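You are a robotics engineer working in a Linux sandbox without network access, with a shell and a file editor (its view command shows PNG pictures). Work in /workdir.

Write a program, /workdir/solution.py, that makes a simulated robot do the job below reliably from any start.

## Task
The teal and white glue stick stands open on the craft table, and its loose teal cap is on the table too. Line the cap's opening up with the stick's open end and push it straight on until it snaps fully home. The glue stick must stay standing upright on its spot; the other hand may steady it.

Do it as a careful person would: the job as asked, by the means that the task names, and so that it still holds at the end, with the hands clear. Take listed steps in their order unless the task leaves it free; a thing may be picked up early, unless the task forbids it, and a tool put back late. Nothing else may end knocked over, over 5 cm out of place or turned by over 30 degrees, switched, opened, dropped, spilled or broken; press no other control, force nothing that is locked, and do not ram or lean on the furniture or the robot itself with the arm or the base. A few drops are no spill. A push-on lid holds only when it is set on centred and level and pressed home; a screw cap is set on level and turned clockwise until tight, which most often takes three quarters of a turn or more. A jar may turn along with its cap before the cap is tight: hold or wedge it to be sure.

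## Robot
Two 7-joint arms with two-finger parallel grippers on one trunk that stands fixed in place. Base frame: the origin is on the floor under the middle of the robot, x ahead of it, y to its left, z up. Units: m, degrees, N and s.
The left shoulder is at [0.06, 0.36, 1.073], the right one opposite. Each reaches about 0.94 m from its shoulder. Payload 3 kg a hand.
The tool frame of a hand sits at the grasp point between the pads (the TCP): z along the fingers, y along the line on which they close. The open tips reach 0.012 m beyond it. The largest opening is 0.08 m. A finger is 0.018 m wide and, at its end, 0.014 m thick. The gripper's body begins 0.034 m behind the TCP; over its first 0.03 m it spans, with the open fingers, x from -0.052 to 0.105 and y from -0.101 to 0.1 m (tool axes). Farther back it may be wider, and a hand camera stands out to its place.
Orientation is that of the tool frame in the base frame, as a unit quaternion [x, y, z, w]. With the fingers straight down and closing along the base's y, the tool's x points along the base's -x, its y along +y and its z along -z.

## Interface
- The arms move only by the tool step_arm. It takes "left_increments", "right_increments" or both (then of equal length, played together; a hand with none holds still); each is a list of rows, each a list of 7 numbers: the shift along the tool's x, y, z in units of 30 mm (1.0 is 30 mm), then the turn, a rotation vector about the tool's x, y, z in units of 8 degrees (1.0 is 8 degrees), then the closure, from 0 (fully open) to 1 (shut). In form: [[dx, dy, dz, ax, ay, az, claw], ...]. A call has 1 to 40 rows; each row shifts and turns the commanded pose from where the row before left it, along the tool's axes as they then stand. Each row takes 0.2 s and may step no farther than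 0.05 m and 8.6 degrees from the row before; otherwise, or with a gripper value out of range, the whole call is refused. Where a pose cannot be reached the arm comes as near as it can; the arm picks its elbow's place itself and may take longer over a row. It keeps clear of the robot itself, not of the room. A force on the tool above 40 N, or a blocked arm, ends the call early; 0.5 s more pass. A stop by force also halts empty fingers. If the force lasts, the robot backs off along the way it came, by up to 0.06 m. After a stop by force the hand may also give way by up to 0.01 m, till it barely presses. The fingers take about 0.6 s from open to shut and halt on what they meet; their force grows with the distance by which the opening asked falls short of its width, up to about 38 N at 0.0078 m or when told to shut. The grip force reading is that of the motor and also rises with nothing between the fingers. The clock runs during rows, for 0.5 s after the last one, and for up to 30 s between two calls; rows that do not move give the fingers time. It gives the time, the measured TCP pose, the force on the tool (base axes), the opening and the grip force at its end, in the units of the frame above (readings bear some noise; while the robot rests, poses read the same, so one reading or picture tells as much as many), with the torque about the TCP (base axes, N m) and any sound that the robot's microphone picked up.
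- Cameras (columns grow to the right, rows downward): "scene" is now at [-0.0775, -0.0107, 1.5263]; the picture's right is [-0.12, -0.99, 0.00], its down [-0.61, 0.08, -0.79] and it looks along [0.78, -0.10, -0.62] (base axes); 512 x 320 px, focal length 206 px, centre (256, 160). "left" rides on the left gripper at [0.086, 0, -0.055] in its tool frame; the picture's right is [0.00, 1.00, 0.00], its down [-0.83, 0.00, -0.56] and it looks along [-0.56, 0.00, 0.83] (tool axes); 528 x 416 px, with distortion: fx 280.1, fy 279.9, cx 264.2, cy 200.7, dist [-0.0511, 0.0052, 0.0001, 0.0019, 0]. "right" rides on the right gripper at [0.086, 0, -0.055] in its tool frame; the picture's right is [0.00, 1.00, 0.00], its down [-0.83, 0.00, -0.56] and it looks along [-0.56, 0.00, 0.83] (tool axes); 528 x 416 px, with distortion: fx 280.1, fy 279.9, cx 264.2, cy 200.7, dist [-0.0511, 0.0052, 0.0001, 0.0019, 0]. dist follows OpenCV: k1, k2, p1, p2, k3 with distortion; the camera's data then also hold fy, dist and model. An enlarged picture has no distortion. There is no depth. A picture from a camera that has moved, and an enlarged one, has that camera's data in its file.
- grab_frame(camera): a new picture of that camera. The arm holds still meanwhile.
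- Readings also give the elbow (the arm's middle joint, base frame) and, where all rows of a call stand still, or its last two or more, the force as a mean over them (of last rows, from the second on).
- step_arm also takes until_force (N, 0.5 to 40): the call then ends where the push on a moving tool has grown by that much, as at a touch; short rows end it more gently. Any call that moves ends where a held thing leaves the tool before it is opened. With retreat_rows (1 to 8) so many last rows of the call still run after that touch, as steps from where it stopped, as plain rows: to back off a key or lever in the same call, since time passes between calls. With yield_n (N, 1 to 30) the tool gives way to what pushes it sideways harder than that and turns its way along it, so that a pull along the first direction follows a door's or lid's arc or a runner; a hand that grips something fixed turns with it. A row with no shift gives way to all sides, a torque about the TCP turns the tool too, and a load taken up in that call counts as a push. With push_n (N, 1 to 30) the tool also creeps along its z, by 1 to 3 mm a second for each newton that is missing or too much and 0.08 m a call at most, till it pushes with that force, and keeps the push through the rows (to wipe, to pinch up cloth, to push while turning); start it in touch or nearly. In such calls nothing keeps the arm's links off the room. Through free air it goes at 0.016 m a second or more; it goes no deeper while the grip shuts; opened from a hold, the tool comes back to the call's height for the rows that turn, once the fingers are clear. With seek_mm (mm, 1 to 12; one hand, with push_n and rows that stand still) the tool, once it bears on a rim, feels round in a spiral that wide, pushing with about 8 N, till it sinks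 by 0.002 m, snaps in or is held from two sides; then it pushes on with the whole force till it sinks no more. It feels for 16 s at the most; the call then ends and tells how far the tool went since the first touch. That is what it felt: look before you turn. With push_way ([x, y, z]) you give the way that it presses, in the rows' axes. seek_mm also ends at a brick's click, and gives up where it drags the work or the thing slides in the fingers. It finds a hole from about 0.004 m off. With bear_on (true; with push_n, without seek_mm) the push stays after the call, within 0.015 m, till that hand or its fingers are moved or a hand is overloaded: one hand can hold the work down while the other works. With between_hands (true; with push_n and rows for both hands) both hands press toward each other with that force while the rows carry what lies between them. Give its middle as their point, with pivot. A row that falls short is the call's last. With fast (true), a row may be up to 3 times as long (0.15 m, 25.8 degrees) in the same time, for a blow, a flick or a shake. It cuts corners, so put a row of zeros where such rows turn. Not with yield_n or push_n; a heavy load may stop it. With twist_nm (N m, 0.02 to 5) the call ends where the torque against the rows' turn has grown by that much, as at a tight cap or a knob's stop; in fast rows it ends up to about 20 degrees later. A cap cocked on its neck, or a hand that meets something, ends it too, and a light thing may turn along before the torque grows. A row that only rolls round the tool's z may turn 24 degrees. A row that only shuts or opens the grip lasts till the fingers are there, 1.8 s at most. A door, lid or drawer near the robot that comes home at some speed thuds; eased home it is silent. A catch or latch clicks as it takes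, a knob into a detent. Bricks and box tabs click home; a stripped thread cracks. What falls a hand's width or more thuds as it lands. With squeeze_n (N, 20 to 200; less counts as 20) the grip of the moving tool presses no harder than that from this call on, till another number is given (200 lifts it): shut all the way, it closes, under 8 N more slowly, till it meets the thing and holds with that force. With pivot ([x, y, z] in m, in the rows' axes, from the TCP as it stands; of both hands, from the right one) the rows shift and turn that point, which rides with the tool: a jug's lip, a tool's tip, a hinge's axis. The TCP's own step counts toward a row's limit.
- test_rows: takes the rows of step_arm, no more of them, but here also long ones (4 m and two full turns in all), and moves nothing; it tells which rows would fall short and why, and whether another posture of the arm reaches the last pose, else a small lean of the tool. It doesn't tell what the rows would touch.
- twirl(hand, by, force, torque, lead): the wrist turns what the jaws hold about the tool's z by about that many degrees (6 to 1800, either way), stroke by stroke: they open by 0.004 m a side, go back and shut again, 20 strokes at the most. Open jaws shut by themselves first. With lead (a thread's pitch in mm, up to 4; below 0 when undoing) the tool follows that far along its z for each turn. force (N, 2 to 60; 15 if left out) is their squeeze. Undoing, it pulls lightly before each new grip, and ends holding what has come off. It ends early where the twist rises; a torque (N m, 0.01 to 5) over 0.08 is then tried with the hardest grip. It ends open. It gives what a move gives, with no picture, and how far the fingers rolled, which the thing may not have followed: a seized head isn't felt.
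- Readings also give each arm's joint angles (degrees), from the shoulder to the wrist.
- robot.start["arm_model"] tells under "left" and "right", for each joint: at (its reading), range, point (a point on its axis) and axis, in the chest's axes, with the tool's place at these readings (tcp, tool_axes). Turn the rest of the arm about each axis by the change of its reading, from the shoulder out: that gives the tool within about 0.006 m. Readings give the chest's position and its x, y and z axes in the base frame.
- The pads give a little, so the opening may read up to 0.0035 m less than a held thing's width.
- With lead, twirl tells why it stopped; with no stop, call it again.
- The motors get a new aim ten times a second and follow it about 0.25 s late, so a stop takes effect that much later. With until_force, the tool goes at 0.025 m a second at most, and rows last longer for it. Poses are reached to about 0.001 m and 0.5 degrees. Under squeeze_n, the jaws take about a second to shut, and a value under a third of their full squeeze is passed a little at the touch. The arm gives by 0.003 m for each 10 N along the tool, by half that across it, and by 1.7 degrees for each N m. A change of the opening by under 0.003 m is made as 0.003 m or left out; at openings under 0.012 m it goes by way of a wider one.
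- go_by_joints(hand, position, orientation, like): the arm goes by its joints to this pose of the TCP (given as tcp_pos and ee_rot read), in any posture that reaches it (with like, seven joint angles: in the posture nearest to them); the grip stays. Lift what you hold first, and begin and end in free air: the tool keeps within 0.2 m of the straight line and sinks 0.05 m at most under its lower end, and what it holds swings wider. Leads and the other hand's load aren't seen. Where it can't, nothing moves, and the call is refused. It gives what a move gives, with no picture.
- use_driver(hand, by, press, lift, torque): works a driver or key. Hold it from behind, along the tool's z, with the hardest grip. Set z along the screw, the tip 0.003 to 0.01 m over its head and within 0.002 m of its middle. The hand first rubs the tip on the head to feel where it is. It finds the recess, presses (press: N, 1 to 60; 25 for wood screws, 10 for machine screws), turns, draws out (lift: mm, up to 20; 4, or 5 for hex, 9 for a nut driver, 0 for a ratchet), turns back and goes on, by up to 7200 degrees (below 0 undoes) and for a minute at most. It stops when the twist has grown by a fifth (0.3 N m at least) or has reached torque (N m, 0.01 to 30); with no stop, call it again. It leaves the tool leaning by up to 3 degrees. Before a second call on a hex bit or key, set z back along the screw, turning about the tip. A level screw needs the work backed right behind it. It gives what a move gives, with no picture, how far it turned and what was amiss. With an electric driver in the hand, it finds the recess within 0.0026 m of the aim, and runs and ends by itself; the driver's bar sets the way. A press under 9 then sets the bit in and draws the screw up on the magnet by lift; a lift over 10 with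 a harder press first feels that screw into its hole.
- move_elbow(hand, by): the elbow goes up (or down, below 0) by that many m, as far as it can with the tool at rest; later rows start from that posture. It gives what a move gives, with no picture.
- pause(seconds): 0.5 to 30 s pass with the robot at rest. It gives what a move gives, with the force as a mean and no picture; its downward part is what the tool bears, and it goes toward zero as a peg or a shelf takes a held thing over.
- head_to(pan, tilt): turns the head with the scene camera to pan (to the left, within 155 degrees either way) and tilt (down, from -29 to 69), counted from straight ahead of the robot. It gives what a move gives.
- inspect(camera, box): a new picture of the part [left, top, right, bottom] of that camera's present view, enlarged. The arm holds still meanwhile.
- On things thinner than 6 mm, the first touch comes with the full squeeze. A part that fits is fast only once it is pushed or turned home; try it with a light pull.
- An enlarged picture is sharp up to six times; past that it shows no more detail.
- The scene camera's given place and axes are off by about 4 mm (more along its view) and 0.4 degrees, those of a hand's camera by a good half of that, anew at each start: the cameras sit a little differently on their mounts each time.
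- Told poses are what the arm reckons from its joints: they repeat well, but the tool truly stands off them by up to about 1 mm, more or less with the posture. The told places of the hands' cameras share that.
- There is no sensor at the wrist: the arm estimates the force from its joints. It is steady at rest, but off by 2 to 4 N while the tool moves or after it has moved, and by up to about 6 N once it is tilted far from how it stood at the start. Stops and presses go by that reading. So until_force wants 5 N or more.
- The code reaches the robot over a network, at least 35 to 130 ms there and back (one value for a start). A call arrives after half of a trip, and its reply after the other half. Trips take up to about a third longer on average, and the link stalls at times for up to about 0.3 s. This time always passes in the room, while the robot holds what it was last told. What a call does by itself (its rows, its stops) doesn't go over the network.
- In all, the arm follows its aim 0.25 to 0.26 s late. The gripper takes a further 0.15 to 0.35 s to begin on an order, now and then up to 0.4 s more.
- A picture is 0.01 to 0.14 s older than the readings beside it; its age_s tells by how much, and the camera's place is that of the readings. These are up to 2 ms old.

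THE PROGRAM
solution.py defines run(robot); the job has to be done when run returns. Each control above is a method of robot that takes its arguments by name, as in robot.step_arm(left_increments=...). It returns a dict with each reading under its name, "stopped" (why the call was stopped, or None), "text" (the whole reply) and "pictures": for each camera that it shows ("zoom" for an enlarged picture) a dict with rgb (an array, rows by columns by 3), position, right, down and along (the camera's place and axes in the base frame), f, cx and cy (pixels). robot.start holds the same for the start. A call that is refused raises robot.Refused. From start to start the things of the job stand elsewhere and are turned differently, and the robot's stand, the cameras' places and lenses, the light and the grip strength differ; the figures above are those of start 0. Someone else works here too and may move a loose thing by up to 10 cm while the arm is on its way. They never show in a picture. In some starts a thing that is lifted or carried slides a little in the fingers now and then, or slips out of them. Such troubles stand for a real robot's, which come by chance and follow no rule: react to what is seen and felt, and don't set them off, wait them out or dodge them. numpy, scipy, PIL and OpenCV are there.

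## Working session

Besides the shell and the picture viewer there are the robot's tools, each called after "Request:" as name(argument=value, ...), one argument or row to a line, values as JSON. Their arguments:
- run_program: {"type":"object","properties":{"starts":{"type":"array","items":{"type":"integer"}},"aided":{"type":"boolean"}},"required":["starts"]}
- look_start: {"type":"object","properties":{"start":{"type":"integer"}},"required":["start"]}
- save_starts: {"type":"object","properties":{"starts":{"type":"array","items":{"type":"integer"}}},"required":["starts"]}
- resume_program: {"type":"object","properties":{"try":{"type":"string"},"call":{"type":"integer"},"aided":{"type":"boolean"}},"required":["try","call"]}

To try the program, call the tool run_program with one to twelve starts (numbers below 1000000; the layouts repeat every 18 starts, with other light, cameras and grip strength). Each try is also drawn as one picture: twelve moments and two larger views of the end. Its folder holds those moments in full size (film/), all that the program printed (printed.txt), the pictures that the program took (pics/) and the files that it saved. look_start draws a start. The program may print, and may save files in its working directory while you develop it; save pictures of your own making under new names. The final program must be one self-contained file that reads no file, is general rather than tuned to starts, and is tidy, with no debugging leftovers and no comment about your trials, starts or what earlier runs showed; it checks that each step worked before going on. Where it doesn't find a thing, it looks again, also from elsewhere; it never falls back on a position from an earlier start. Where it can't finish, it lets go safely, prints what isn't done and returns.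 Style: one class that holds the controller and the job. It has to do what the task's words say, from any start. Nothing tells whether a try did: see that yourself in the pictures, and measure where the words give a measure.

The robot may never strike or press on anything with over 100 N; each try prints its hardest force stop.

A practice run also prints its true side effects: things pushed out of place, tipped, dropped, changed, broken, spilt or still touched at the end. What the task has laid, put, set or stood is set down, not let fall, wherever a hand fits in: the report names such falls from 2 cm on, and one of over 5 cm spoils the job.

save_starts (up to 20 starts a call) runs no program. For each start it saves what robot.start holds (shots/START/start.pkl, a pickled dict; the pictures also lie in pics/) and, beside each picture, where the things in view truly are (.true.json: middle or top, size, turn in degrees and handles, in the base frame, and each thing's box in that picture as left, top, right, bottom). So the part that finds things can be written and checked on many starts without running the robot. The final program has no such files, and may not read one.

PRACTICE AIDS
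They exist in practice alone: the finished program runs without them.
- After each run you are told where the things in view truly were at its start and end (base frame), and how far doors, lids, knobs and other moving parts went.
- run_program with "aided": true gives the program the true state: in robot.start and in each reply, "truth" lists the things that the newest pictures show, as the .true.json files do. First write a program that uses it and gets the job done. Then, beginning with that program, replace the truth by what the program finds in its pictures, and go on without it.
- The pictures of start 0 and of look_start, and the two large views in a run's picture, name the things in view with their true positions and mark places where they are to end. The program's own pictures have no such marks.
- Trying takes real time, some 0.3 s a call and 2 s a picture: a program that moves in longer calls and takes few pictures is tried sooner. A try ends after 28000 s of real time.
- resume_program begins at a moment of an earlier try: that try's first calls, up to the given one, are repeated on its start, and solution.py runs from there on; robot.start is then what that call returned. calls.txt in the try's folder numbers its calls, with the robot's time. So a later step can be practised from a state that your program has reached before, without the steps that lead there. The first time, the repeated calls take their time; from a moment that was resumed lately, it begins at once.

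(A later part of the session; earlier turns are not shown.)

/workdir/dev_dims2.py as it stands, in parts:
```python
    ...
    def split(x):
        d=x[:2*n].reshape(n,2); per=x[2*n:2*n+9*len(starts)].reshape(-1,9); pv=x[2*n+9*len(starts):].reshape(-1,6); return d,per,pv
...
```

View /workdir/pics/a.png

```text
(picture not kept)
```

```bash
cd /workdir; ls; ls runs; cat > dev_lamp.py <<'EOF'
import pickle,json,numpy as np
for s in (1,2,3,4,6,7,13,16,17):
    for t in json.load(open(f'shots/{s}/pics/000_scene.true.json'))['things']:
        if 'lamp' in t['name']: print(s,t)
EOF
python3 dev_lamp.py | head -4
```

```text
dev_col.py
dev_dims.py
dev_dims2.py
dev_fit.py
dev_grid.py
fits.pkl
mont.py
pics
runs
shots
solution.py
start0
vis.py
xlib.py
002_start0
003_start3
004_start3
005_start16
005_start2
005_start6
1 {'name': 'lamp head', 'centre': [0.934, 0.357, 1.208], 'handles': [[0.934, 0.393, 1.173]], 'moves': 'turns', 'axis': [1.0, 0.0, 0.0], 'pivot': [0.932, 0.369, 1.22], 'now': 0.0, 'shut_open': [0.0, 45.0], 'box': [26, 80, 48, 99]}
2 {'name': 'lamp head', 'centre': [0.934, 0.357, 1.208], 'handles': [[0.934, 0.393, 1.173]], 'moves': 'turns', 'axis': [1.0, 0.0, 0.0], 'pivot': [0.932, 0.369, 1.22], 'now': 0.0, 'shut_open': [0.0, 45.0], 'box': [78, 23, 102, 61]}
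4 {'name': 'lamp head', 'centre': [0.934, 0.307, 1.208], 'handles': [[0.934, 0.343, 1.173]], 'moves': 'turns', 'axis': [1.0, 0.0, 0.0], 'pivot': [0.932, 0.319, 1.22], 'now': 0.0, 'shut_open': [0.0, 45.0], 'box': [127, 3, 144, 29]}
6 {'name': 'lamp head', 'centre': [0.934, 0.357, 1.208], 'handles': [[0.934, 0.393, 1.173]], 'moves': 'turns', 'axis': [1.0, 0.0, 0.0], 'pivot': [0.932, 0.369, 1.22], 'now': 0.0, 'shut_open': [0.0, 45.0], 'box': [180, 11, 205, 46]}
```

```bash
cd /workdir; cat > core.py <<'EOF'
"""Picks up the loose cap and presses it onto the standing glue stick."""
from types import SimpleNamespace

import cv2
import numpy as np
from scipy import ndimage
from scipy.spatial.transform import Rotation

UP = np.array([0.0, 0.0, 1.0])
HANDS = ("left", "right")

# Turned profiles, from the foot up: radius, height, colour of the face that follows.
TEAL, WHITE, CREASE = 0, 1, 2
STICK = np.array([
    (0.0124, 0.0000, TEAL), (0.0128, 0.0122, WHITE), (0.01285, 0.0149, TEAL),
    (0.01285, 0.0262, WHITE), (0.01285, 0.0458, TEAL), (0.01285, 0.0600, WHITE),
    (0.0125, 0.0620, WHITE), (0.0109, 0.0620, WHITE), (0.01083, 0.0720, WHITE), (0.0, 0.0720, WHITE)])
CAP = np.array([(0.01256, 0.0, TEAL), (0.01256, 0.0246, TEAL), (0.01154, 0.026, TEAL), (0.0, 0.026, TEAL)])
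RADIUS, STICK_HEIGHT, NECK_LENGTH, CAP_HEIGHT = 0.0125, 0.072, 0.010, 0.026
TABLE_HEIGHT = 0.76     # nominal; measured again in every close look

# The hand, in its tool frame. Boxes are (low corner, high corner).
CAMERA_AT = np.array([0.086, 0.0, -0.055])
CAMERA_AXES = np.array([[0.0, -0.827, -0.563], [1.0, 0.0, 0.0], [0.0, -0.563, 0.827]])
HAND_BOXES = np.array([
    [(-0.024, -0.104, -0.060), (0.024, 0.104, -0.034)],     # body, front
    [(-0.032, -0.104, -0.130), (0.032, 0.104, -0.060)],     # body, rear
    [(-0.052, -0.017, -0.082), (-0.028, 0.017, -0.043)],    # box on the back
    [(0.073, -0.013, -0.084), (0.110, 0.013, -0.049)],      # camera
    [(0.030, -0.006, -0.100), (0.085, 0.006, -0.068)],      # camera strut
    [(-0.011, -0.048, -0.034), (0.011, 0.048, -0.012)],     # finger roots, half open
    [(-0.009, -0.036, -0.012), (0.009, 0.036, 0.012)]])     # finger tips, half open
WRIST_BEHIND, WRIST_ASIDE, ARM_LENGTH = 0.207, 0.088, 0.719
OPEN, HALF_OPEN, SHUT = 0.0, 0.48, 1.0
GRIP_HEIGHT = 0.019     # of the TCP over the cap's rim
TRAVEL_HEIGHT = 0.115   # of the TCP over the table; a held cap clears the stick


class GlueStickCapper:
    """Controller and job. A hand's pose is (position, yaw, tilt): the jaws always close
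    level, yaw is the heading away from the camera and tilt swings the fingers that way."""

    def __init__(self, robot):
        self.robot = robot
        self.state = robot.start
        chest = np.array(robot.start["chest position"])
        self.shoulder = {h: chest + robot.start["arm_model"][h]["point"][1] for h in HANDS}
        self.aim = {h: self.tool(h) for h in HANDS}
        self.yaw = {h: 0.0 for h in HANDS}
        self.tilt = {h: 0.0 for h in HANDS}
        self.claw = {h: OPEN for h in HANDS}
        self.mount = {h: np.zeros(3) for h in HANDS + ("scene",)}
        self.white = {c: self.white_balance(p["rgb"]) for c, p in robot.start["pictures"].items()}
        self.table = TABLE_HEIGHT
        self.stick = None
        self.cap = None

    # ---------------------------------------------------------------- geometry

    @staticmethod
    def unit(v):
        return v / np.maximum(np.linalg.norm(v, axis=-1, keepdims=True), 1e-12)

    @staticmethod
    def frame(yaw, tilt):
        return Rotation.from_euler("ZY", [yaw, 180 - tilt], degrees=True).as_matrix()

    def basis(self, axis):
        first = self.unit(np.cross(axis, np.eye(3)[np.argmin(np.abs(axis))]))
        return np.column_stack([first, np.cross(axis, first), axis])

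    def bearing(self, hand, point):
        way = point - self.shoulder[hand]
        return np.degrees(np.arctan2(way[1], way[0]))

    def slack(self, hand, position, axes):
        """How much farther the arm could stretch than this pose needs."""
        way = self.shoulder[hand] - position + WRIST_BEHIND * axes[:, 2]
        along = way @ axes[:, 2]
        return ARM_LENGTH - np.hypot(along, np.linalg.norm(way - along * axes[:, 2]) - WRIST_ASIDE)

    def clearance(self, position, axes):
        """The gap between the stick and a hand that comes straight down to this pose."""
        heights = np.arange(STICK_HEIGHT - RADIUS / 2, -0.06, -0.005)
        column = (self.stick + np.outer(heights, UP) - position) @ axes
        outside = np.maximum(HAND_BOXES[:, :1] - column, column - HAND_BOXES[:, 1:]).clip(0)
        return np.linalg.norm(outside, axis=2).min() - RADIUS

    # ------------------------------------------------------------------ motion

    def tool(self, hand):
        return (np.array(self.state[f"{hand}_tcp_pos"]),
                Rotation.from_quat(self.state[f"{hand}_ee_rot"]).as_matrix())

    def rows(self, hand, poses):
        position, axes = self.aim[hand]
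        rows = []
        for next_position, next_axes in poses:
            turn = Rotation.from_matrix(axes.T @ next_axes).as_rotvec(degrees=True)
            rows.append(np.r_[(next_position - position) @ axes / 0.03, turn / 8, self.claw[hand]].tolist())
            position, axes = next_position, next_axes
        return rows

    def path(self, hand, waypoints, step, turn=7.0):
        """Poses through the waypoints, drawn in toward the shoulder where they are out of reach."""
        position, yaw, tilt = self.aim[hand][0], self.yaw[hand], self.tilt[hand]
        poses = []
        for goal, goal_yaw, goal_tilt in waypoints:
            count = int(np.ceil(max(np.linalg.norm(goal - position) / step,
                                    np.hypot(goal_yaw - yaw, goal_tilt - tilt) / turn, 1e-6)))
            for share in np.arange(1, count + 1) / count:
                axes = self.frame(yaw + share * (goal_yaw - yaw), tilt + share * (goal_tilt - tilt))
                point = position + share * (goal - position)
                if share < 1:
                    short = max(0.0, 0.005 - self.slack(hand, point, axes))
                    point = point + 1.2 * short * self.unit((self.shoulder[hand] - point) * [1, 1, 0])
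                poses.append((point, axes))
            position, yaw, tilt = goal, goal_yaw, goal_tilt
        return poses

    def play(self, hand, poses, **options):
        """Runs the poses; returns why the arm stopped early, or None."""
        for first in range(0, len(poses), 40):
            part = poses[first:first + 40]
            self.state = self.robot.step_arm(**{f"{hand}_increments": self.rows(hand, part)}, **options)
            self.aim[hand] = part[-1]
            position, axes = self.tool(hand)
            if self.state["stopped"] or np.linalg.norm(position - part[-1][0]) > 0.012:
                self.resume_from(hand, position, axes, part)
                return self.state["stopped"] or "the arm fell short"
        return None

    def resume_from(self, hand, position, axes, poses):
        """Takes the pose where the arm stopped as the one that later rows start from."""
        angles = [Rotation.from_matrix(axes.T @ planned).magnitude() for _, planned in poses]
        if max(angles) < np.radians(1.5):
            axes = poses[-1][1]
        self.aim[hand] = position, axes
        heading = np.degrees(np.arctan2(-axes[0, 1], axes[1, 1]))
        straight_out = self.bearing(hand, position) + (45 if hand == "right" else -45)
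        self.yaw[hand] = straight_out + (heading - straight_out + 180) % 360 - 180
        self.tilt[hand] = np.degrees(np.arctan2(-axes[2, 0], -axes[2, 2]))

    def move(self, hand, *waypoints, step=0.035, **options):
        poses = self.path(hand, waypoints, step)
        self.yaw[hand], self.tilt[hand] = waypoints[-1][1:]
        return self.play(hand, poses + poses[-1:], **options)

    def shift(self, hand, by, **options):
        return self.move(hand, (self.aim[hand][0] + by, self.yaw[hand], self.tilt[hand]), **options)

    def travel(self, hand, position, yaw, tilt, step=0.035):
        """Goes up, over and down to a pose, passing above the stick."""
        here, lowest = self.aim[hand][0], self.table + TRAVEL_HEIGHT
        waypoints = [(position, yaw, tilt)]
        if position[2] < lowest - 1e-3:
            waypoints.insert(0, (np.r_[position[:2], lowest], yaw, tilt))
        if here[2] < lowest - 1e-3:
            waypoints.insert(0, (np.r_[here[:2], lowest], self.yaw[hand], self.tilt[hand]))
        stopped = self.move(hand, *waypoints, step=step)
        if stopped:
            raise RuntimeError(f"the {hand} hand was stopped on its way: {stopped}")

    def set_claw(self, hand, closure, **options):
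        self.claw[hand] = closure
        self.play(hand, [self.aim[hand]] * 4, **options)

    def park(self, hand):
        spot = self.shoulder[hand] * [1, 1.1, 0] + [0.42, 0, self.table + 0.28]
        if np.linalg.norm(self.aim[hand][0] - spot) > 0.02:
            self.travel(hand, spot, 0.0, 0.0)

    # ---------------------------------------------------------------- pictures

    @staticmethod
    def white_balance(rgb):
        pixels = rgb[::3, ::3].reshape(-1, 3).astype(np.float32)
        ratios = pixels / np.maximum(pixels[:, 1:2], 1)
        grey = (np.abs(ratios - 1) < 0.25).all(1) & (pixels[:, 1] > 20) & (pixels[:, 1] < 130)
        return np.median(ratios[grey], 0) if grey.any() else np.ones(3, np.float32)

    def view(self, camera, picture):
        axes = Rotation.from_matrix(np.column_stack([picture[k] for k in ("right", "down", "along")])).as_matrix()
        image = picture["rgb"].astype(np.float32) / self.white[camera]
        red, green, blue = np.moveaxis(cv2.GaussianBlur(image, (0, 0), 0.6), 2, 0)
        depth = (green - red) / (green + 12)
        hue = (blue - red) / np.maximum(green - red, 1)
        teal = ((depth - 0.12) / 0.12).clip(0, 1) * ((0.5 - np.abs(hue - 0.95)) / 0.15).clip(0, 1)
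        return SimpleNamespace(
            camera=camera, eye=np.array(picture["position"]) + axes @ self.mount[camera], axes=axes,
            focal=np.array([picture["f"], picture.get("fy", picture["f"])]),
            centre=np.array([picture["cx"], picture["cy"]]) - 0.5, size=np.array(image.shape[1::-1]),
            dist=np.array(picture.get("dist", np.zeros(5)), float), image=image, teal=teal)

    def wide(self, camera):
        return self.view(camera, self.robot.grab_frame(camera=camera)["pictures"][camera])

    def lens(self, camera):
        """The camera as it stands now, without taking a picture."""
        if camera not in HANDS:
            return self.wide(camera)
        lens = self.view(camera, self.robot.start["pictures"][camera])
        position, axes = self.tool(camera)
        lens.axes = axes @ CAMERA_AXES
        lens.eye = position + axes @ CAMERA_AT + lens.axes @ self.mount[camera]
        return lens

    def zoom(self, camera, points, margin):
        """An enlarged picture of the points and a margin round them; None if they are out of view."""
        lens = self.lens(camera)
        pixels = self.project(lens, points)
        pad = margin * lens.focal[0] / np.linalg.norm(points.mean(0) - lens.eye)
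        half = np.maximum(np.ptp(pixels, axis=0) / 2 + pad, lens.size / 12)
        middle = (pixels.min(0) + pixels.max(0)) / 2
        if (middle < 5).any() or (middle > lens.size - 5).any():
            return None
        box = np.r_[(middle - half).clip(0), np.minimum(middle + half, lens.size)].round().astype(int)
        return self.view(camera, self.robot.inspect(camera=camera, box=box.tolist())["pictures"]["zoom"])

    @staticmethod
    def project(view, points):
        local = (points - view.eye) @ view.axes
        x, y = np.moveaxis(local[..., :2] / np.maximum(local[..., 2:], 1e-3), -1, 0)
        k1, k2, p1, p2, k3 = view.dist
        r2 = np.minimum(x * x + y * y, 3.0)
        scale = 1 + r2 * (k1 + r2 * (k2 + r2 * k3))
        return view.centre + view.focal * np.stack([x * scale + 2 * p1 * x * y + p2 * (r2 + 2 * x * x),
                                                    y * scale + 2 * p2 * x * y + p1 * (r2 + 2 * y * y)], -1)

    @staticmethod
    def ray(view, pixel):
        """The line of sight through a pixel, one unit long along the camera's axis."""
        flat = ((pixel - view.centre) / view.focal).reshape(1, 1, 2)
        return view.axes @ np.r_[cv2.undistortPoints(flat, np.eye(3), view.dist).ravel(), 1.0]

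    def at_height(self, view, pixel, height):
        ray = self.ray(view, pixel)
        return view.eye + ray * (height - view.eye[2]) / min(ray[2], -1e-3)

    @staticmethod
    def sample(image, pixels):
        pixels = pixels.astype(np.float32)
        return cv2.remap(image, pixels[..., 0], pixels[..., 1], cv2.INTER_LINEAR, borderMode=cv2.BORDER_REPLICATE)

    # ------------------------------------------------ matching shapes to pictures

    def rings(self, shape, foot, axis):
        angles = np.linspace(0, 2 * np.pi, 24, endpoint=False)
        circle = np.column_stack([np.cos(angles), np.sin(angles)]) @ self.basis(axis)[:, :2].T
        return foot + shape[:, 0, None, None] * circle + shape[:, 1, None, None] * axis

    def match(self, view, shape, foot, axis, span):
        """Slides the shape's colour pattern over the picture by up to span metres.
        Returns the best score (1 is perfect) and the pixel that the foot moves to."""
        rings = self.project(view, self.rings(shape, foot, axis))
        per_metre = view.focal[0] / max((foot - view.eye) @ view.axes[:, 2], 0.03)
        border, slide = max(2, int(0.003 * per_metre)), max(2, int(span * per_metre))
        corner = np.floor(rings.min((0, 1))).astype(int) - border
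        size = np.ceil(rings.max((0, 1))).astype(int) + border + 1 - corner
        if size.max() > 3 * view.size.max():
            return 0.0, self.project(view, foot)
        teal, body = np.zeros((2, size[1], size[0]), np.uint8)
        for i in range(len(shape) - 1):
            hull = cv2.convexHull(((rings[i:i + 2] - corner).reshape(-1, 2) * 16).astype(np.int32))
            cv2.fillConvexPoly(teal, hull, int(shape[i, 2] == TEAL), shift=4)
            cv2.fillConvexPoly(body, hull, 1, shift=4)
        rest = cv2.dilate(body, np.ones((2 * border + 1,) * 2, np.uint8)) - teal
        weights = (teal / max(teal.sum(), 1) - rest / max(rest.sum(), 1)).astype(np.float32)
        window = cv2.warpAffine(view.teal, np.c_[np.eye(2), slide - corner], (size + 2 * slide).tolist())
        _, score, _, best = cv2.minMaxLoc(cv2.matchTemplate(window, weights, cv2.TM_CCORR))
        return score, self.project(view, foot) + best - slide

    @staticmethod
    def pierces(shape, eye, points):
        """Whether the lines of sight through the points cut the body (all in the body's frame)."""
        way = points - eye
        nearest = -(way[:, :2] @ eye[:2]) / np.maximum((way[:, :2] ** 2).sum(1), 1e-12)
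        rise = np.where(np.abs(way[:, 2]) < 1e-9, 1e-9, way[:, 2])
        hit = np.zeros(len(points), bool)
        for (r0, h0, _), (r1, h1, _) in zip(shape, shape[1:]):
            if h1 - h0 > 1e-3:
                ends = np.sort([(h0 + 2e-4 - eye[2]) / rise, (h1 - 2e-4 - eye[2]) / rise], axis=0)
                inside = eye + way * nearest.clip(*ends)[:, None]
                hit |= np.hypot(inside[:, 0], inside[:, 1]) < min(r0, r1) - 4e-4
        return hit

    def outline(self, shape, eye):
        """The edges seen from the eye, in the body's frame: points, tangents,
        directions toward the side that has the edge's colour, and that colour."""
        radius, height = shape[:, 0], shape[:, 1]
        slope = np.vstack([[1.0, 0.0], self.unit(np.diff(shape[:, :2], axis=0))])
        colour = np.r_[shape[0, 2], shape[:, 2]]
        angles = np.radians(np.arange(0, 360, 4))
        out = np.column_stack([np.cos(angles), np.sin(angles), 0 * angles])
        edges = []

        def add(points, tangents, inward, kind, keep):
            edges.append([np.broadcast_to(a, points.shape)[keep] for a in (points, tangents, inward)]
                         + [np.full(keep.sum(), kind)])

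        for i in range(len(shape) - 1):
            ring, tangents = radius[i] * out + height[i] * UP, np.cross(UP, out)
            sight = self.unit(eye - ring)
            below, above = [(sight * (s[1] * out - s[0] * UP)).sum(1) for s in slope[i:i + 2]]
            down, up = -slope[i, 0] * out - slope[i, 1] * UP, slope[i + 1, 0] * out + slope[i + 1, 1] * UP
            free = ~self.pierces(shape, eye, ring)
            add(ring, tangents, down, colour[i], (below > 0) & (above < 0) & free)
            add(ring, tangents, up, colour[i + 1], (below < 0) & (above > 0) & free)
            if colour[i] != colour[i + 1]:
                facing = (below > 0.3 * np.hypot(sight[:, 0], sight[:, 1])) & (above > 0)
                add(ring, tangents, down if colour[i] == TEAL else up, TEAL, facing)
            elif radius[i + 1] == 0:
                add(ring, tangents, up, CREASE, (below > 0) & (above > 0.1))
            length, distance = height[i + 1] - height[i], np.hypot(eye[0], eye[1])
            if length > 0.003 and distance > 1.5 * radius[i]:
                share = np.arange(0.0008, length - 0.0005, 0.0008)[:, None] / length
                for side in (-1, 1):
                    angle = np.arctan2(eye[1], eye[0]) + side * np.arccos(radius[i] / distance)
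                    flank = np.array([np.cos(angle), np.sin(angle), 0])
                    line = (radius[i] + share * (radius[i + 1] - radius[i])) * flank + (height[i] + share * length) * UP
                    add(line, UP, -flank, colour[i + 1], ~self.pierces(shape, eye, line))
        return [np.concatenate(part) for part in zip(*edges)]

    def find_edges(self, view, shape, foot, axes, reach):
        """Looks for each edge of the shape within reach pixels across it."""
        points, tangents, inward, kind = self.outline(shape, (view.eye - foot) @ axes)
        pixels = self.project(view, foot + points @ axes.T)
        along = self.unit(self.project(view, foot + (points + 1e-4 * tangents) @ axes.T) - pixels)
        across = along[:, ::-1] * [-1, 1]
        step = self.project(view, foot + (points + 1e-4 * inward) @ axes.T) - pixels
        across *= np.sign((step * across).sum(1, keepdims=True))
        shown = ((pixels > 4) & (pixels < view.size - 5)).all(1)
        if shown.sum() < 30:
            return None
        points, pixels, along, across, kind = (a[shown] for a in (points, pixels, along, across, kind[:, None]))
        offsets = np.arange(-reach - 4, reach + 4.1, 0.5)
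        lines = pixels[:, None] + offsets[:, None] * across[:, None]
        profiles = np.mean([self.sample(view.image, lines + k * along[:, None]) for k in range(-2, 3)], 0)
        change = 2 * ndimage.gaussian_filter1d(profiles, 2.0, axis=1, order=1)[:, 7:-7]
        offsets, strength = offsets[7:-7], np.linalg.norm(change, axis=2)
        fitting = np.select([kind == TEAL, kind == WHITE],
                            [2 * (change[..., 1] - change[..., 0]), change.sum(2) / 1.7], strength)
        merit = np.minimum(fitting, 12) * (1 - 0.5 * (offsets / reach) ** 2) + 0.1 * fitting
        peak = (strength[:, 1:-1] >= strength[:, 2:]) & (strength[:, 1:-1] >= strength[:, :-2])
        row, best = np.arange(len(points)), np.where(peak, merit[:, 1:-1], -1).argmax(1) + 1
        before, top, after = (strength[row, best + k] for k in (-1, 0, 1))
        offset = offsets[best] + 0.25 * (before - after) / np.minimum(before - 2 * top + after, -1e-6)
        found = peak[row, best - 1] & (fitting[row, best] > 3)
        if found.sum() < 30:
            return None
        return SimpleNamespace(points=points[found], pixels=(pixels + offset[:, None] * across)[found],
                               across=across[found], weight=np.minimum(top[found] / 15, 1), sought=len(points))

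    def fit(self, view, shape, foot, axis, lean=0.004, height=0.02, reaches=(12, 8, 5, 3, 2)):
        """Moves the shape onto the picture's edges. lean (radians) and height (m) say how far its
        axis and its height may be off. The result's quality is the share of edges that agree."""
        axes = self.basis(axis)
        firmness = np.diag(1 / np.array([0.02, 0.02, height, lean, lean]) ** 2)
        total = np.zeros(5)
        for reach in reaches:
            edges = self.find_edges(view, shape, foot, axes, reach)
            if edges is None:
                return SimpleNamespace(foot=foot, axis=axis, quality=0.0)

            def turned(x):
                return Rotation.from_rotvec(axes[:, :2] @ x[3:]).as_matrix() @ axes

            def misses(x):
                pixels = self.project(view, foot + x[:3] + edges.points @ turned(x).T)
                return ((pixels - edges.pixels) * edges.across).sum(1)

            x = np.zeros(5)
            miss = misses(x)
            slopes = np.column_stack([(misses(d) - miss) / 1e-5 for d in np.eye(5) * 1e-5])
            for scale in reach / np.array([1, 2, 4, 4, 4]):
                weight = edges.weight / (1 + ((miss + slopes @ x) / scale) ** 2) / 4
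                x = -np.linalg.solve(slopes.T @ (weight[:, None] * slopes) + firmness,
                                     slopes.T @ (weight * miss) + firmness @ total)
            quality = (np.abs(misses(x)) < 1.2).sum() / edges.sought
            foot, axes, total = foot + x[:3], turned(x), total + x
        return SimpleNamespace(foot=foot, axis=axes[:, 2], quality=quality)

    def locate(self, view, shape, foot, axis, span, **freedom):
        """The shape's pose in a picture, from a guess that is up to span metres off."""
        score, pixel = self.match(view, shape, foot, axis, span)
        foot = view.eye + self.ray(view, pixel) * ((foot - view.eye) @ view.axes[:, 2])
        found = self.fit(view, shape, foot, axis, **freedom)
        found.score = score
        return found

    def measure(self, camera, shape, foot, axis, span=0.01, **freedom):
        view = self.zoom(camera, self.rings(shape, foot, axis).reshape(-1, 3), span)
        if view is None:
            return SimpleNamespace(foot=foot, axis=axis, quality=0.0, score=0.0, view=None)
        found = self.locate(view, shape, foot, axis, span, **freedom)
        found.view = view
        return found

    # -------------------------------------------------------------- the search

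    def candidates(self, view, shape, heights):
        """Places on the table where the picture has the shape's colours, as (score, foot)."""
        count, _, stats, middles = cv2.connectedComponentsWithStats((view.teal > 0.5).astype(np.uint8))
        found = []
        for label in range(1, count):
            for height in heights:
                point = self.at_height(view, middles[label], self.table + height)
                near = min(np.linalg.norm((point - self.shoulder[h])[:2]) for h in HANDS) < 0.97
                area = stats[label, cv2.CC_STAT_AREA] * ((point - view.eye) @ view.axes[:, 2] / view.focal[0]) ** 2
                if near and 4e-5 < area < 4e-3:
                    score, pixel = self.match(view, shape, point - height * UP, UP, 0.01)
                    found.append((score, self.at_height(view, pixel, self.table)))
        return found


def run(robot):
    GlueStickCapper(robot)
EOF
cat > dev_det.py <<'EOF'
import pickle,json,numpy as np,time
from types import SimpleNamespace
from core import *
for s in range(18):
    d=pickle.load(open(f'shots/{s}/start.pkl','rb')); th={}
    for c in ['scene','left','right']:
        for t in json.load(open(f'shots/{s}/pics/000_{c}.true.json'))['things']: th[t['name']]=t
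    cap=np.array(th['glue stick cap']['centre']) if 'glue stick cap' in th else np.array([.78,-.1,.773]); st=np.array(th['teal glue stick']['centre'])
    g=GlueStickCapper(SimpleNamespace(start=d)); line=f'{s:2d}'
    for name,shape,hs,true in (('S',STICK,(0.008,0.02,0.035,0.053),st),('C',CAP,(0.013,),cap)):
        line+=' | '+name
        for c in ['left','right','scene']:
            v=g.view(c,d['pictures'][c]); C=g.candidates(v,shape,hs)
            good=[(a,np.linalg.norm((p-true)[:2])) for a,p in C if np.linalg.norm((p-true)[:2])<0.025]; bad=[a for a,p in C if np.linalg.norm((p-true)[:2])>=0.025]
            a,e=max(good,default=(0,0)); line+=f'  {a:.2f}({e*1000:2.0f})/{max(bad,default=0):.2f}'
    print(line)
print(np.round(g.frame(30,20),3)); import xlib; print(np.round(xlib.frame(30,20),3))
EOF
python3 dev_det.py
```

```text
 0 | S  0.84( 1)/0.47  0.81( 6)/0.41  0.68(12)/0.73 | C  0.62( 1)/0.45  0.77( 5)/0.47  0.68(12)/0.53
 1 | S  0.73( 2)/0.42  0.81( 3)/0.39  0.49( 5)/0.72 | C  0.48( 4)/0.42  0.68( 3)/0.55  0.72( 5)/0.54
 2 | S  0.84( 2)/0.41  0.39( 5)/0.61  0.48( 2)/0.70 | C  0.60( 3)/0.41  0.73( 4)/0.39  0.53(12)/0.47
 3 | S  0.77( 2)/0.23  0.85( 4)/0.36  0.46( 8)/0.45 | C  0.00( 0)/0.59  0.71( 4)/0.60  0.75( 9)/0.53
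 4 | S  0.83( 2)/0.40  0.76( 2)/0.61  0.52( 6)/0.73 | C  0.75( 3)/0.56  0.61( 2)/0.51  0.59(10)/0.60
 5 | S  0.84( 2)/0.38  0.80( 5)/0.37  0.63( 9)/0.50 | C  0.68( 1)/0.45  0.78( 5)/0.55  0.52(13)/0.57
 6 | S  0.79( 3)/0.37  0.81( 5)/0.61  0.74( 4)/0.70 | C  0.66( 2)/0.52  0.69( 4)/0.57  0.64( 4)/0.65
 7 | S  0.84( 6)/0.40  0.54( 1)/0.58  0.75(10)/0.76 | C  0.67( 9)/0.54  0.73( 0)/0.55  0.68(10)/0.63
 8 | S  0.82( 7)/0.38  0.84( 3)/0.43  0.56( 7)/0.68 | C  0.65( 7)/0.60  0.79( 3)/0.64  0.58(13)/0.56
 9 | S  0.81( 5)/0.40  0.79( 5)/0.62  0.52(11)/0.69 | C  0.58( 8)/0.53  0.58( 5)/0.51  0.53( 8)/0.50
10 | S  0.81( 4)/0.40  0.28( 2)/0.40  0.62( 9)/0.68 | C  0.61( 8)/0.52  0.63( 1)/0.33  0.58(12)/0.49
11 | S  0.82( 1)/0.43  0.82( 2)/0.41  0.60(11)/0.74 | C  0.61( 0)/0.39  0.71( 2)/0.45  0.69(10)/0.59
12 | S  0.84( 4)/0.39  0.83( 2)/0.39  0.50( 4)/0.71 | C  0.00( 0)/0.64  0.00( 0)/0.70  0.00( 0)/0.55
13 | S  0.82( 5)/0.26  0.75( 9)/0.64  0.72( 7)/0.72 | C  0.00( 0)/0.56  0.57( 3)/0.51  0.61(10)/0.65
14 | S  0.79( 1)/0.41  0.45( 4)/0.39  0.57( 7)/0.70 | C  0.66( 4)/0.45  0.62( 5)/0.50  0.64( 6)/0.40
15 | S  0.44( 4)/0.52  0.82( 2)/0.41  0.69(14)/0.68 | C  0.60( 4)/0.52  0.72( 3)/0.55  0.58(20)/0.59
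16 | S  0.78( 3)/0.41  0.41( 2)/0.66  0.70(12)/0.69 | C  0.66( 1)/0.50  0.67( 4)/0.47  0.71(16)/0.54
17 | S  0.81( 1)/0.39  0.37(12)/0.62  0.41(19)/0.72 | C  0.67( 1)/0.58  0.58( 4)/0.47  0.61( 7)/0.49
[[-0.814 -0.5    0.296]
 [-0.47   0.866  0.171]
 [-0.342  0.    -0.94 ]]
[[-0.814 -0.5    0.296]
 [-0.47   0.866  0.171]
 [-0.342  0.    -0.94 ]]
```

```bash
cd /workdir; python3 - <<'EOF'
s=open('core.py').read()
a=s.index('        teal, body = np.zeros((2, size[1]'); b=s.index('    @staticmethod\n    def pierces')
s=s[:a]+'''        fine = int(np.ceil(60 / (2 * RADIUS * per_metre)))
        canvas = np.zeros((size[1] * fine, size[0] * fine, 3), np.uint8)
        for i in range(len(shape) - 1):
            corners = (rings[i:i + 2].reshape(-1, 2) - corner + 0.5) * fine - 0.5
            paint = (1, 0, 1) if shape[i, 2] == TEAL else (0, 1, 1)
            cv2.fillConvexPoly(canvas, cv2.convexHull((corners * 16).astype(np.int32)), paint, shift=4)
        teal, white, body = cv2.split(cv2.resize(canvas.astype(np.float32), size.tolist(), interpolation=cv2.INTER_AREA))
        rest = (cv2.dilate(body, np.ones((2 * border + 1,) * 2, np.uint8)) - teal).clip(0)

        def mean_under(image, mask):
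            window = cv2.warpAffine(image, np.c_[np.eye(2), slide - corner], (size + 2 * slide).tolist())
            return cv2.matchTemplate(window, mask ** 2 / max((mask ** 2).sum(), 1), cv2.TM_CCORR)

        scores = mean_under(view.teal, teal) - mean_under(view.teal, rest)
        if white.any():
            red = np.ascontiguousarray(view.image[..., 0])
            scores *= (2.5 - 2.5 * mean_under(red, teal) / (mean_under(red, white) + 1)).clip(0, 1)
        _, score, _, best = cv2.minMaxLoc(scores)
        return score, self.project(view, foot) + best - slide

'''+s[b:]
s=s.replace("teal = ((depth - 0.12) / 0.12).clip(0, 1)","teal = ((depth - 0.12) / 0.2).clip(0, 1)")
open('core.py','w').write(s)
s=open('dev_det.py').read()
s=s.replace("bad=[a for a,p in C if np.linalg.norm((p-true)[:2])>=0.025]","bad=[a for a,p in C if np.linalg.norm((p-true)[:2])>=0.025 and not (name=='C' and np.linalg.norm(g.project(v,p+[0,0,.013])-g.project(v,st+np.outer(np.arange(-.036,.036,.004),UP)),axis=1).min()<0.0125*v.focal[0]/np.linalg.norm(st-v.eye))]")
s=s[:s.index('print(np.round(g.frame')]
open('dev_det.py','w').write(s)
EOF
python3 dev_det.py
```

```text
 0 | S  0.82( 1)/0.17  0.78( 6)/0.31  0.52(16)/0.62 | C  0.59( 0)/0.10  0.71( 5)/0.00  0.63( 5)/0.16
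 1 | S  0.72( 2)/0.20  0.79( 3)/0.30  0.46( 6)/0.64 | C  0.47( 4)/0.00  0.63( 4)/0.00  0.61(12)/0.14
 2 | S  0.79( 2)/0.17  0.00(17)/0.05  0.39( 2)/0.32 | C  0.61( 2)/0.11  0.70( 4)/0.00  0.51(19)/0.17
 3 | S  0.68( 2)/0.21  0.81( 6)/0.38  0.33( 7)/0.38 | C  0.00( 0)/0.07  0.66( 4)/0.00  0.82(10)/0.27
 4 | S  0.77( 4)/0.18  0.69( 3)/0.17  0.43(10)/0.63 | C  0.69( 3)/0.09  0.62( 2)/0.00  0.49(13)/0.16
 5 | S  0.78( 2)/0.17  0.77( 4)/0.36  0.42(13)/0.25 | C  0.62( 1)/0.00  0.73( 5)/0.00  0.51(10)/0.20
 6 | S  0.75( 1)/0.21  0.79( 4)/0.23  0.64(11)/0.33 | C  0.66( 2)/0.09  0.61( 4)/0.08  0.55( 7)/0.27
 7 | S  0.81( 7)/0.14  0.52( 2)/0.13  0.67(11)/0.53 | C  0.63( 9)/0.00  0.65( 0)/0.00  0.56(20)/0.16
 8 | S  0.73( 8)/0.21  0.84( 5)/0.24  0.44( 8)/0.37 | C  0.57( 8)/0.09  0.75( 3)/0.00  0.49(14)/0.14
 9 | S  0.79( 5)/0.20  0.77( 5)/0.18  0.39(14)/0.38 | C  0.52(12)/0.12  0.57( 4)/0.00  0.48(17)/0.15
10 | S  0.73( 5)/0.19  0.15(24)/0.37  0.48(11)/0.63 | C  0.55( 5)/0.10  0.60( 3)/0.07  0.54(12)/0.20
11 | S  0.76( 1)/0.19  0.79( 1)/0.31  0.54(13)/0.55 | C  0.63( 0)/0.08  0.65( 2)/0.00  0.56( 3)/0.19
12 | S  0.82( 4)/0.20  0.79( 0)/0.27  0.39( 9)/0.38 | C  0.00( 0)/0.59  0.00( 0)/0.65  0.00( 0)/0.48
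13 | S  0.81( 6)/0.19  0.67( 7)/0.19  0.63( 4)/0.58 | C  0.00( 0)/0.09  0.54( 4)/0.05  0.52(13)/0.22
14 | S  0.69( 0)/0.21  0.17( 2)/0.35  0.36( 7)/0.66 | C  0.59( 3)/0.11  0.58( 5)/0.07  0.53( 4)/0.27
15 | S  0.14(23)/0.32  0.77( 4)/0.41  0.54( 9)/0.52 | C  0.53( 1)/0.00  0.67( 4)/0.00  0.50(24)/0.20
16 | S  0.68( 3)/0.17  0.00(17)/0.04  0.55(10)/0.40 | C  0.64( 1)/0.11  0.66( 4)/0.00  0.61(22)/0.26
17 | S  0.80( 1)/0.21  0.05(11)/0.09  0.34(18)/0.36 | C  0.59( 0)/0.08  0.57( 3)/0.00  0.50( 3)/0.00
```

```bash
cd /workdir; python3 - <<'EOF'
s=open('core.py').read()
s=s[:s.index('\n\ndef run(robot)')]
s+='''
    def confirm(self, views, shape, heights, hidden=lambda view, foot: False):
        """The foot of the likeliest candidate that still has the shape when enlarged."""
        ranked = [(score - 0.25 * (view.camera == "scene"), view, foot) for view in views
                  for score, foot in self.candidates(view, shape, heights) if score > 0.3 and not hidden(view, foot)]
        for _, view, foot in sorted(ranked, key=lambda entry: -entry[0])[:4]:
            close = self.zoom(view.camera, self.rings(shape, foot, UP).reshape(-1, 3), 0.015)
            if close is not None:
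                score, pixel = self.match(close, shape, foot, UP, 0.012)
                if score > 0.55:
                    return self.at_height(close, pixel, self.table)
        return None

    def shows_stick(self, view, foot):
        """Whether what looks like a cap at this foot is a part of the stick."""
        if self.stick is None:
            return False
        sight = self.unit(foot + CAP_HEIGHT / 2 * UP - view.eye)
        column = self.stick + np.outer(np.arange(0, STICK_HEIGHT, 0.004), UP) - view.eye
        return np.linalg.norm(np.cross(column, sight), axis=1).min() < 1.15 * RADIUS

    def lookouts(self):
        """Yields the cameras worth a picture, moving them to new places each time."""
        yield HANDS + ("scene",)
        for ahead, inward, yaw in ((0.50, 0.28, 0), (0.56, 0.0, 25), (0.52, 0.05, -35), (0.36, 0.25, 0)):
            for hand, other, side in (("right", "left", -1), ("left", "right", 1)):
                self.park(other)
                spot = self.shoulder[hand] * [1, 1, 0] + [ahead, -side * inward, self.table + 0.24]
                self.travel(hand, spot, -side * yaw, 0.0)
                yield (hand,)

    def survey(self):
        """Finds the stick and the cap to within a centimetre or so."""
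        self.stick = cap = None
        for cameras in self.lookouts():
            views = [self.wide(camera) for camera in cameras]
            if self.stick is None:
                self.stick = self.confirm(views, STICK, (0.008, 0.02, 0.035, 0.053))
            if cap is None and self.stick is not None:
                cap = self.confirm(views, CAP, (CAP_HEIGHT / 2,), self.shows_stick)
            if cap is not None:
                self.cap = SimpleNamespace(foot=cap, axis=UP)
                return
        raise RuntimeError("the stick was not found standing" if self.stick is None else "the cap was not found")

    # ------------------------------------------------------------- close looks

    def look_from(self, hand, point, yaw, tilt):
        """Takes the hand's camera close to a point, with the fingers above the stick's height."""
        axes = self.frame(yaw, tilt)
        sight = axes @ CAMERA_AXES @ self.unit(np.array([0, -0.12, 1]))
        position = point - axes @ CAMERA_AT
        distance = max(0.14, (self.table + TRAVEL_HEIGHT - position[2]) / -sight[2])
        position = position - distance * sight
        while self.slack(hand, position, axes) < 0.012:
            position = position + 0.005 * self.unit((self.shoulder[hand] - position) * [1, 1, 0])
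        self.travel(hand, position, yaw, tilt)

    def study_cap(self, hand):
        """Measures the cap from three sides, which also shows how the camera sits on the hand."""
        sightings = []
        ahead = self.bearing(hand, self.cap.foot)
        for turn, tilt in ((0, 30.0), (-40, 10.0), (40, 10.0)):
            self.look_from(hand, self.cap.foot + CAP_HEIGHT / 2 * self.cap.axis, ahead + turn, tilt)
            found = self.measure(hand, CAP, self.cap.foot, self.cap.axis, span=0.02)
            if found.quality < 0.5:
                raise RuntimeError("the cap is not where it was seen")
            self.cap = found
            sightings.append(found)
        model = np.vstack([np.c_[np.eye(3), -s.view.axes] for s in sightings])
        seen = np.concatenate([s.foot for s in sightings])
        doubt = np.c_[np.zeros((3, 3)), 0.1 * np.eye(3)]
        solution = np.linalg.lstsq(np.vstack([model, doubt]), np.r_[seen, -0.1 * self.mount[hand]], rcond=None)[0]
        if np.abs(model @ solution - seen).max() > 0.002:
            raise RuntimeError("the cap moved between two looks")
        self.mount[hand] = self.mount[hand] + solution[3:]
        self.cap = SimpleNamespace(foot=solution[:3], axis=UP)
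        self.table = solution[2]
        self.stick[2] = self.table

    def study_stick(self, hand):
        self.look_from(hand, self.stick + STICK_HEIGHT / 2 * UP, self.bearing(hand, self.stick), 15.0)
        found = self.measure(hand, STICK, self.stick, UP, span=0.02)
        if found.quality < 0.4:
            raise RuntimeError("the stick is not where it was seen")
        self.stick = found.foot

    # ---------------------------------------------------------------- planning

    def best_yaw(self, hand, position, tilt, beside_stick=False):
        """The least awkward heading for a hand at this position and tilt, as (cost, yaw)."""
        ahead, options = self.bearing(hand, position), [(np.inf, 0.0)]
        for turn in np.arange(-100, 191, 10) * (1 if hand == "right" else -1):
            axes = self.frame(ahead + turn, tilt)
            slack = min(self.slack(hand, position + lift * UP, axes) for lift in (0, 0.05))
            gap = self.clearance(position, axes) if beside_stick else 1.0
            if slack > 0.006 and gap > 0.003:
                cost = abs(turn) / 90 + max(0, 1 - slack / 0.03) ** 2 * 3 + max(0, 1 - gap / 0.02) ** 2 * 6
                options.append((cost, ahead + turn))
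        return min(options)

    def plan(self, hands):
        plans = []
        grip = self.cap.foot + GRIP_HEIGHT * UP
        for hand in hands:
            for tilt in np.arange(-45.0, 31, 5):
                take, take_yaw = self.best_yaw(hand, grip, tilt, beside_stick=True)
                put, put_yaw = self.best_yaw(hand, self.stick + (STICK_HEIGHT - NECK_LENGTH + GRIP_HEIGHT) * UP, tilt)
                plans.append(SimpleNamespace(cost=take + put + abs(tilt - 10) / 20, hand=hand, tilt=tilt, take_yaw=take_yaw, put_yaw=put_yaw))
        return min(plans, key=lambda plan: plan.cost)

    # ----------------------------------------------------------------- the job

    def holds_cap(self, hand):
        return self.claw[hand] == SHUT and 0.019 < self.state[f"{hand}_opening"] < 0.029

    def held_cap(self, hand):
        """Measures the cap between the fingers and remembers how it sits there."""
        if not self.holds_cap(hand):
            raise RuntimeError("the cap is no longer between the fingers")
        position, axes = self.tool(hand)
        found = self.measure(hand, CAP, position + axes @ self.grip.foot, axes @ self.grip.axis, span=0.004, lean=0.2)
        if found.quality < 0.4:
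            raise RuntimeError("the cap cannot be made out between the fingers")
        self.grip = SimpleNamespace(foot=(found.foot - position) @ axes, axis=found.axis @ axes)
        return found

    def pick_up(self, hand, yaw, tilt):
        self.claw[hand] = HALF_OPEN
        self.travel(hand, self.cap.foot + 0.05 * UP, yaw, tilt)
        found = self.measure(hand, CAP, self.cap.foot, self.cap.axis)
        if found.quality < 0.5 or np.linalg.norm(found.foot - self.cap.foot) > 0.004:
            raise RuntimeError("the cap is not where it was seen")
        if self.shift(hand, found.foot + GRIP_HEIGHT * UP - self.tool(hand)[0], step=0.005, until_force=8):
            raise RuntimeError("the hand met something on its way down to the cap")
        self.set_claw(hand, SHUT, squeeze_n=GRIP_FORCE)
        position, axes = self.tool(hand)
        self.grip = SimpleNamespace(foot=(found.foot - position) @ axes, axis=found.axis @ axes)
        self.held_cap(hand)


def run(robot):
    GlueStickCapper(robot)
'''
s=s.replace("GRIP_HEIGHT = 0.019 ","GRIP_FORCE = 30\nGRIP_HEIGHT = 0.019 ").replace("        self.cap = None\n","        self.cap = None\n        self.grip = None\n",1)
open('core.py','w').write(s)
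EOF
cat > devtail.py <<'EOF'


import pickle as _pickle, os as _os
_LOG = open('log.txt', 'w')
def L(*a):
    print(*[np.round(x, 2) if isinstance(x, (np.ndarray, float)) else x for x in a], file=_LOG, flush=True)

class Spy:
    def __init__(s, robot):
        s.r = robot; s.start = robot.start; s.Refused = robot.Refused; s.n = 0
    def __getattr__(s, name):
        def call(**kw):
            out = getattr(s.r, name)(**kw); s.n += 1
            if name in ('step_arm', 'pause'):
                h = 'left' if 'left_increments' in kw else 'right'
                opts = {k: v for k, v in kw.items() if 'increments' not in k}
                extra = {k: v for k, v in out.items() if not k.startswith(('stopped in', 'left', 'right', 'chest', 'head', 'time', 'truth', 'text', 'pictures')) and v}
                L(f'  #{s.n} t={out["time_s"]}', h, np.array(out[h + '_tcp_pos']) * 1000, 'F', out[h + '_contact_force'], 'open', out[h + '_opening'], out[h + '_finger_force'], opts or '', str(extra)[:230] if extra else '')
            return out
        return call

class Dev(GlueStickCapper):
    fits = []
    def locate(s, view, shape, foot, axis, span, **kw):
        f = super().locate(view, shape, foot, axis, span, **kw)
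        L(f'    #{s.robot.n} fit', {4: 'cap', 10: 'stick'}.get(len(shape), len(shape)), f.foot * 1000, 'axis', f.axis * 57.3, 'q', f.quality, 'score', f.score)
        s.fits.append((s.robot.n, view.camera, view.eye, view.axes, view.focal, view.centre, len(shape), foot, axis, f.foot, f.axis, f.quality))
        _pickle.dump(s.fits, open('fits.pkl', 'wb'))
        return f
EOF
cat > exp1.py <<'EOF'

def run(robot):
    g = Dev(Spy(robot))
    g.survey(); L('survey', g.stick*1000, g.cap.foot*1000)
    p = g.plan(HANDS); L(p); h = p.hand
    g.park('left' if h == 'right' else 'right')
    g.study_cap(h); L('mount', g.mount[h]*1000, g.cap.foot*1000)
    g.study_stick(h)
    p = g.plan([h]); L(p)
    g.pick_up(h, p.take_yaw, p.tilt)
    hd = np.array([np.cos(np.radians(p.put_yaw)), np.sin(np.radians(p.put_yaw)), 0]); sd = np.cross(UP, hd)
    g.travel(h, g.stick + (STICK_HEIGHT + 0.025 + GRIP_HEIGHT) * UP, p.put_yaw, p.tilt, step=0.02)
    for ox, oy in [(0, 0), (0, 0.5), (0, -1), (0, 1.6), (-0.5, 0), (1, 0), (-1.6, 0), (0, 0)]:
        c = g.held_cap(h); st = g.measure(h, STICK, g.stick, UP); g.stick = st.foot
        p0 = g.tool(h)[0]
        goal = p0 + st.foot + STICK_HEIGHT * UP - c.foot
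        g.shift(h, goal + (ox * hd + oy * sd) / 1000 + 0.002 * UP - p0, step=0.005)
        for i in range(3):
            e = goal + (ox * hd + oy * sd) / 1000 + 0.002 * UP - g.tool(h)[0]
            if np.hypot(*e[:2]) < 0.0003: break
            g.shift(h, e * [0.7, 0.7, 0])
        e0 = (g.tool(h)[0] - goal) * 1000
        stop = g.shift(h, -0.008 * UP, step=0.0007, until_force=5)
        e = (g.tool(h)[0] - goal) * 1000
        L('RESULT', (ox, oy), 'before', e0 @ hd, e0 @ sd, 'after', e @ hd, e @ sd, 'depth', -e[2], bool(stop))
        g.measure(h, STICK, g.stick, UP, lean=0.05)
        g.shift(h, (p0 - g.tool(h)[0]) * UP, step=0.002)
    c = g.held_cap(h); st = g.measure(h, STICK, g.stick, UP); g.stick = st.foot
    p0 = g.tool(h)[0]; goal = p0 + st.foot + STICK_HEIGHT * UP - c.foot
    g.shift(h, goal + 0.002 * UP - p0, step=0.005)
    for i in range(24):
        stop = g.shift(h, -0.001 * UP, step=0.001)
        e = (g.tool(h)[0] - goal) * 1000
        L('PRESS', e @ hd, e @ sd, 'depth', -e[2], 'aim', (goal - g.aim[h][0])[2] * 1000, g.state[h + '_contact_force'])
        if g.state[h + '_contact_force'][2] > 28 or stop: break
    g.measure(h, STICK, g.stick, UP, lean=0.05); g.held_cap(h)
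    g.shift(h, (g.tool(h)[0] - g.aim[h][0]) * UP * 0.9, step=0.002)
    g.set_claw(h, HALF_OPEN)
    g.shift(h, 0.04 * UP, step=0.01)
    g.look_from(h, g.stick + 0.06 * UP, p.put_yaw, 30.0)
    g.measure(h, STICK, g.stick, UP, lean=0.05); g.measure(h, CAP, g.stick + 0.062 * UP, UP)
EOF
cat core.py devtail.py exp1.py > solution.py
```

```text
(no output)
```

Request:
run_program(
  starts=[0],
)

```text
start 0: the program ran to its end; ended at 151 s after 126 calls; force stops 0; side effects: none; picture: runs/006_start0/film.png
truly, at the start (base frame, m): teal glue stick middle [0.65, -0.119, 0.796], turned 94.0 degrees; teal glue stick knob middle [0.65, -0.119, 0.767], turned to -0.0 degrees (shut 0.0, open 540.0); green paper offcut middle [0.885, 0.275, 0.761], its own corners [[0.865, 0.304, 0.761], [0.895, 0.241, 0.762], [0.906, 0.246, 0.762], [0.876, 0.309, 0.761]], 100% lying open
truly, at the end (base frame, m): teal glue stick middle [0.651, -0.118, 0.796], turned 94.0 degrees; glue stick cap middle [0.651, -0.118, 0.836], turned -98.0 degrees; teal glue stick knob middle [0.651, -0.118, 0.767], turned to -0.0 degrees (shut 0.0, open 540.0); middle table drawer middle [0.77, 0.0, 0.66], slid to 0.0 (shut 0.0, open 0.32); folded white sheet middle [0.964, -0.012, 0.762], its own corners [[1.017, 0.101, 0.76], [1.057, -0.103, 0.76], [1.056, -0.104, 0.761], [1.013, 0.102, 0.761]], 52% lying open; red mechanical pencil middle [1.003, -0.187, 0.764], turned 114.0 degrees
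truly, parts that move: teal glue stick knob turns from 0 (shut) to 540 (open) degrees: -0 at the start, -0 to -0 on the way, -0 at the end; middle table drawer slides from 0 (shut) to 320 (open) mm: 0 at the start, 0 to 0 on the way, 0 at the end; right table drawer slides from 0 (shut) to 320 (open) mm: 0 at the start, 0 to 0 on the way, 0 at the end
```

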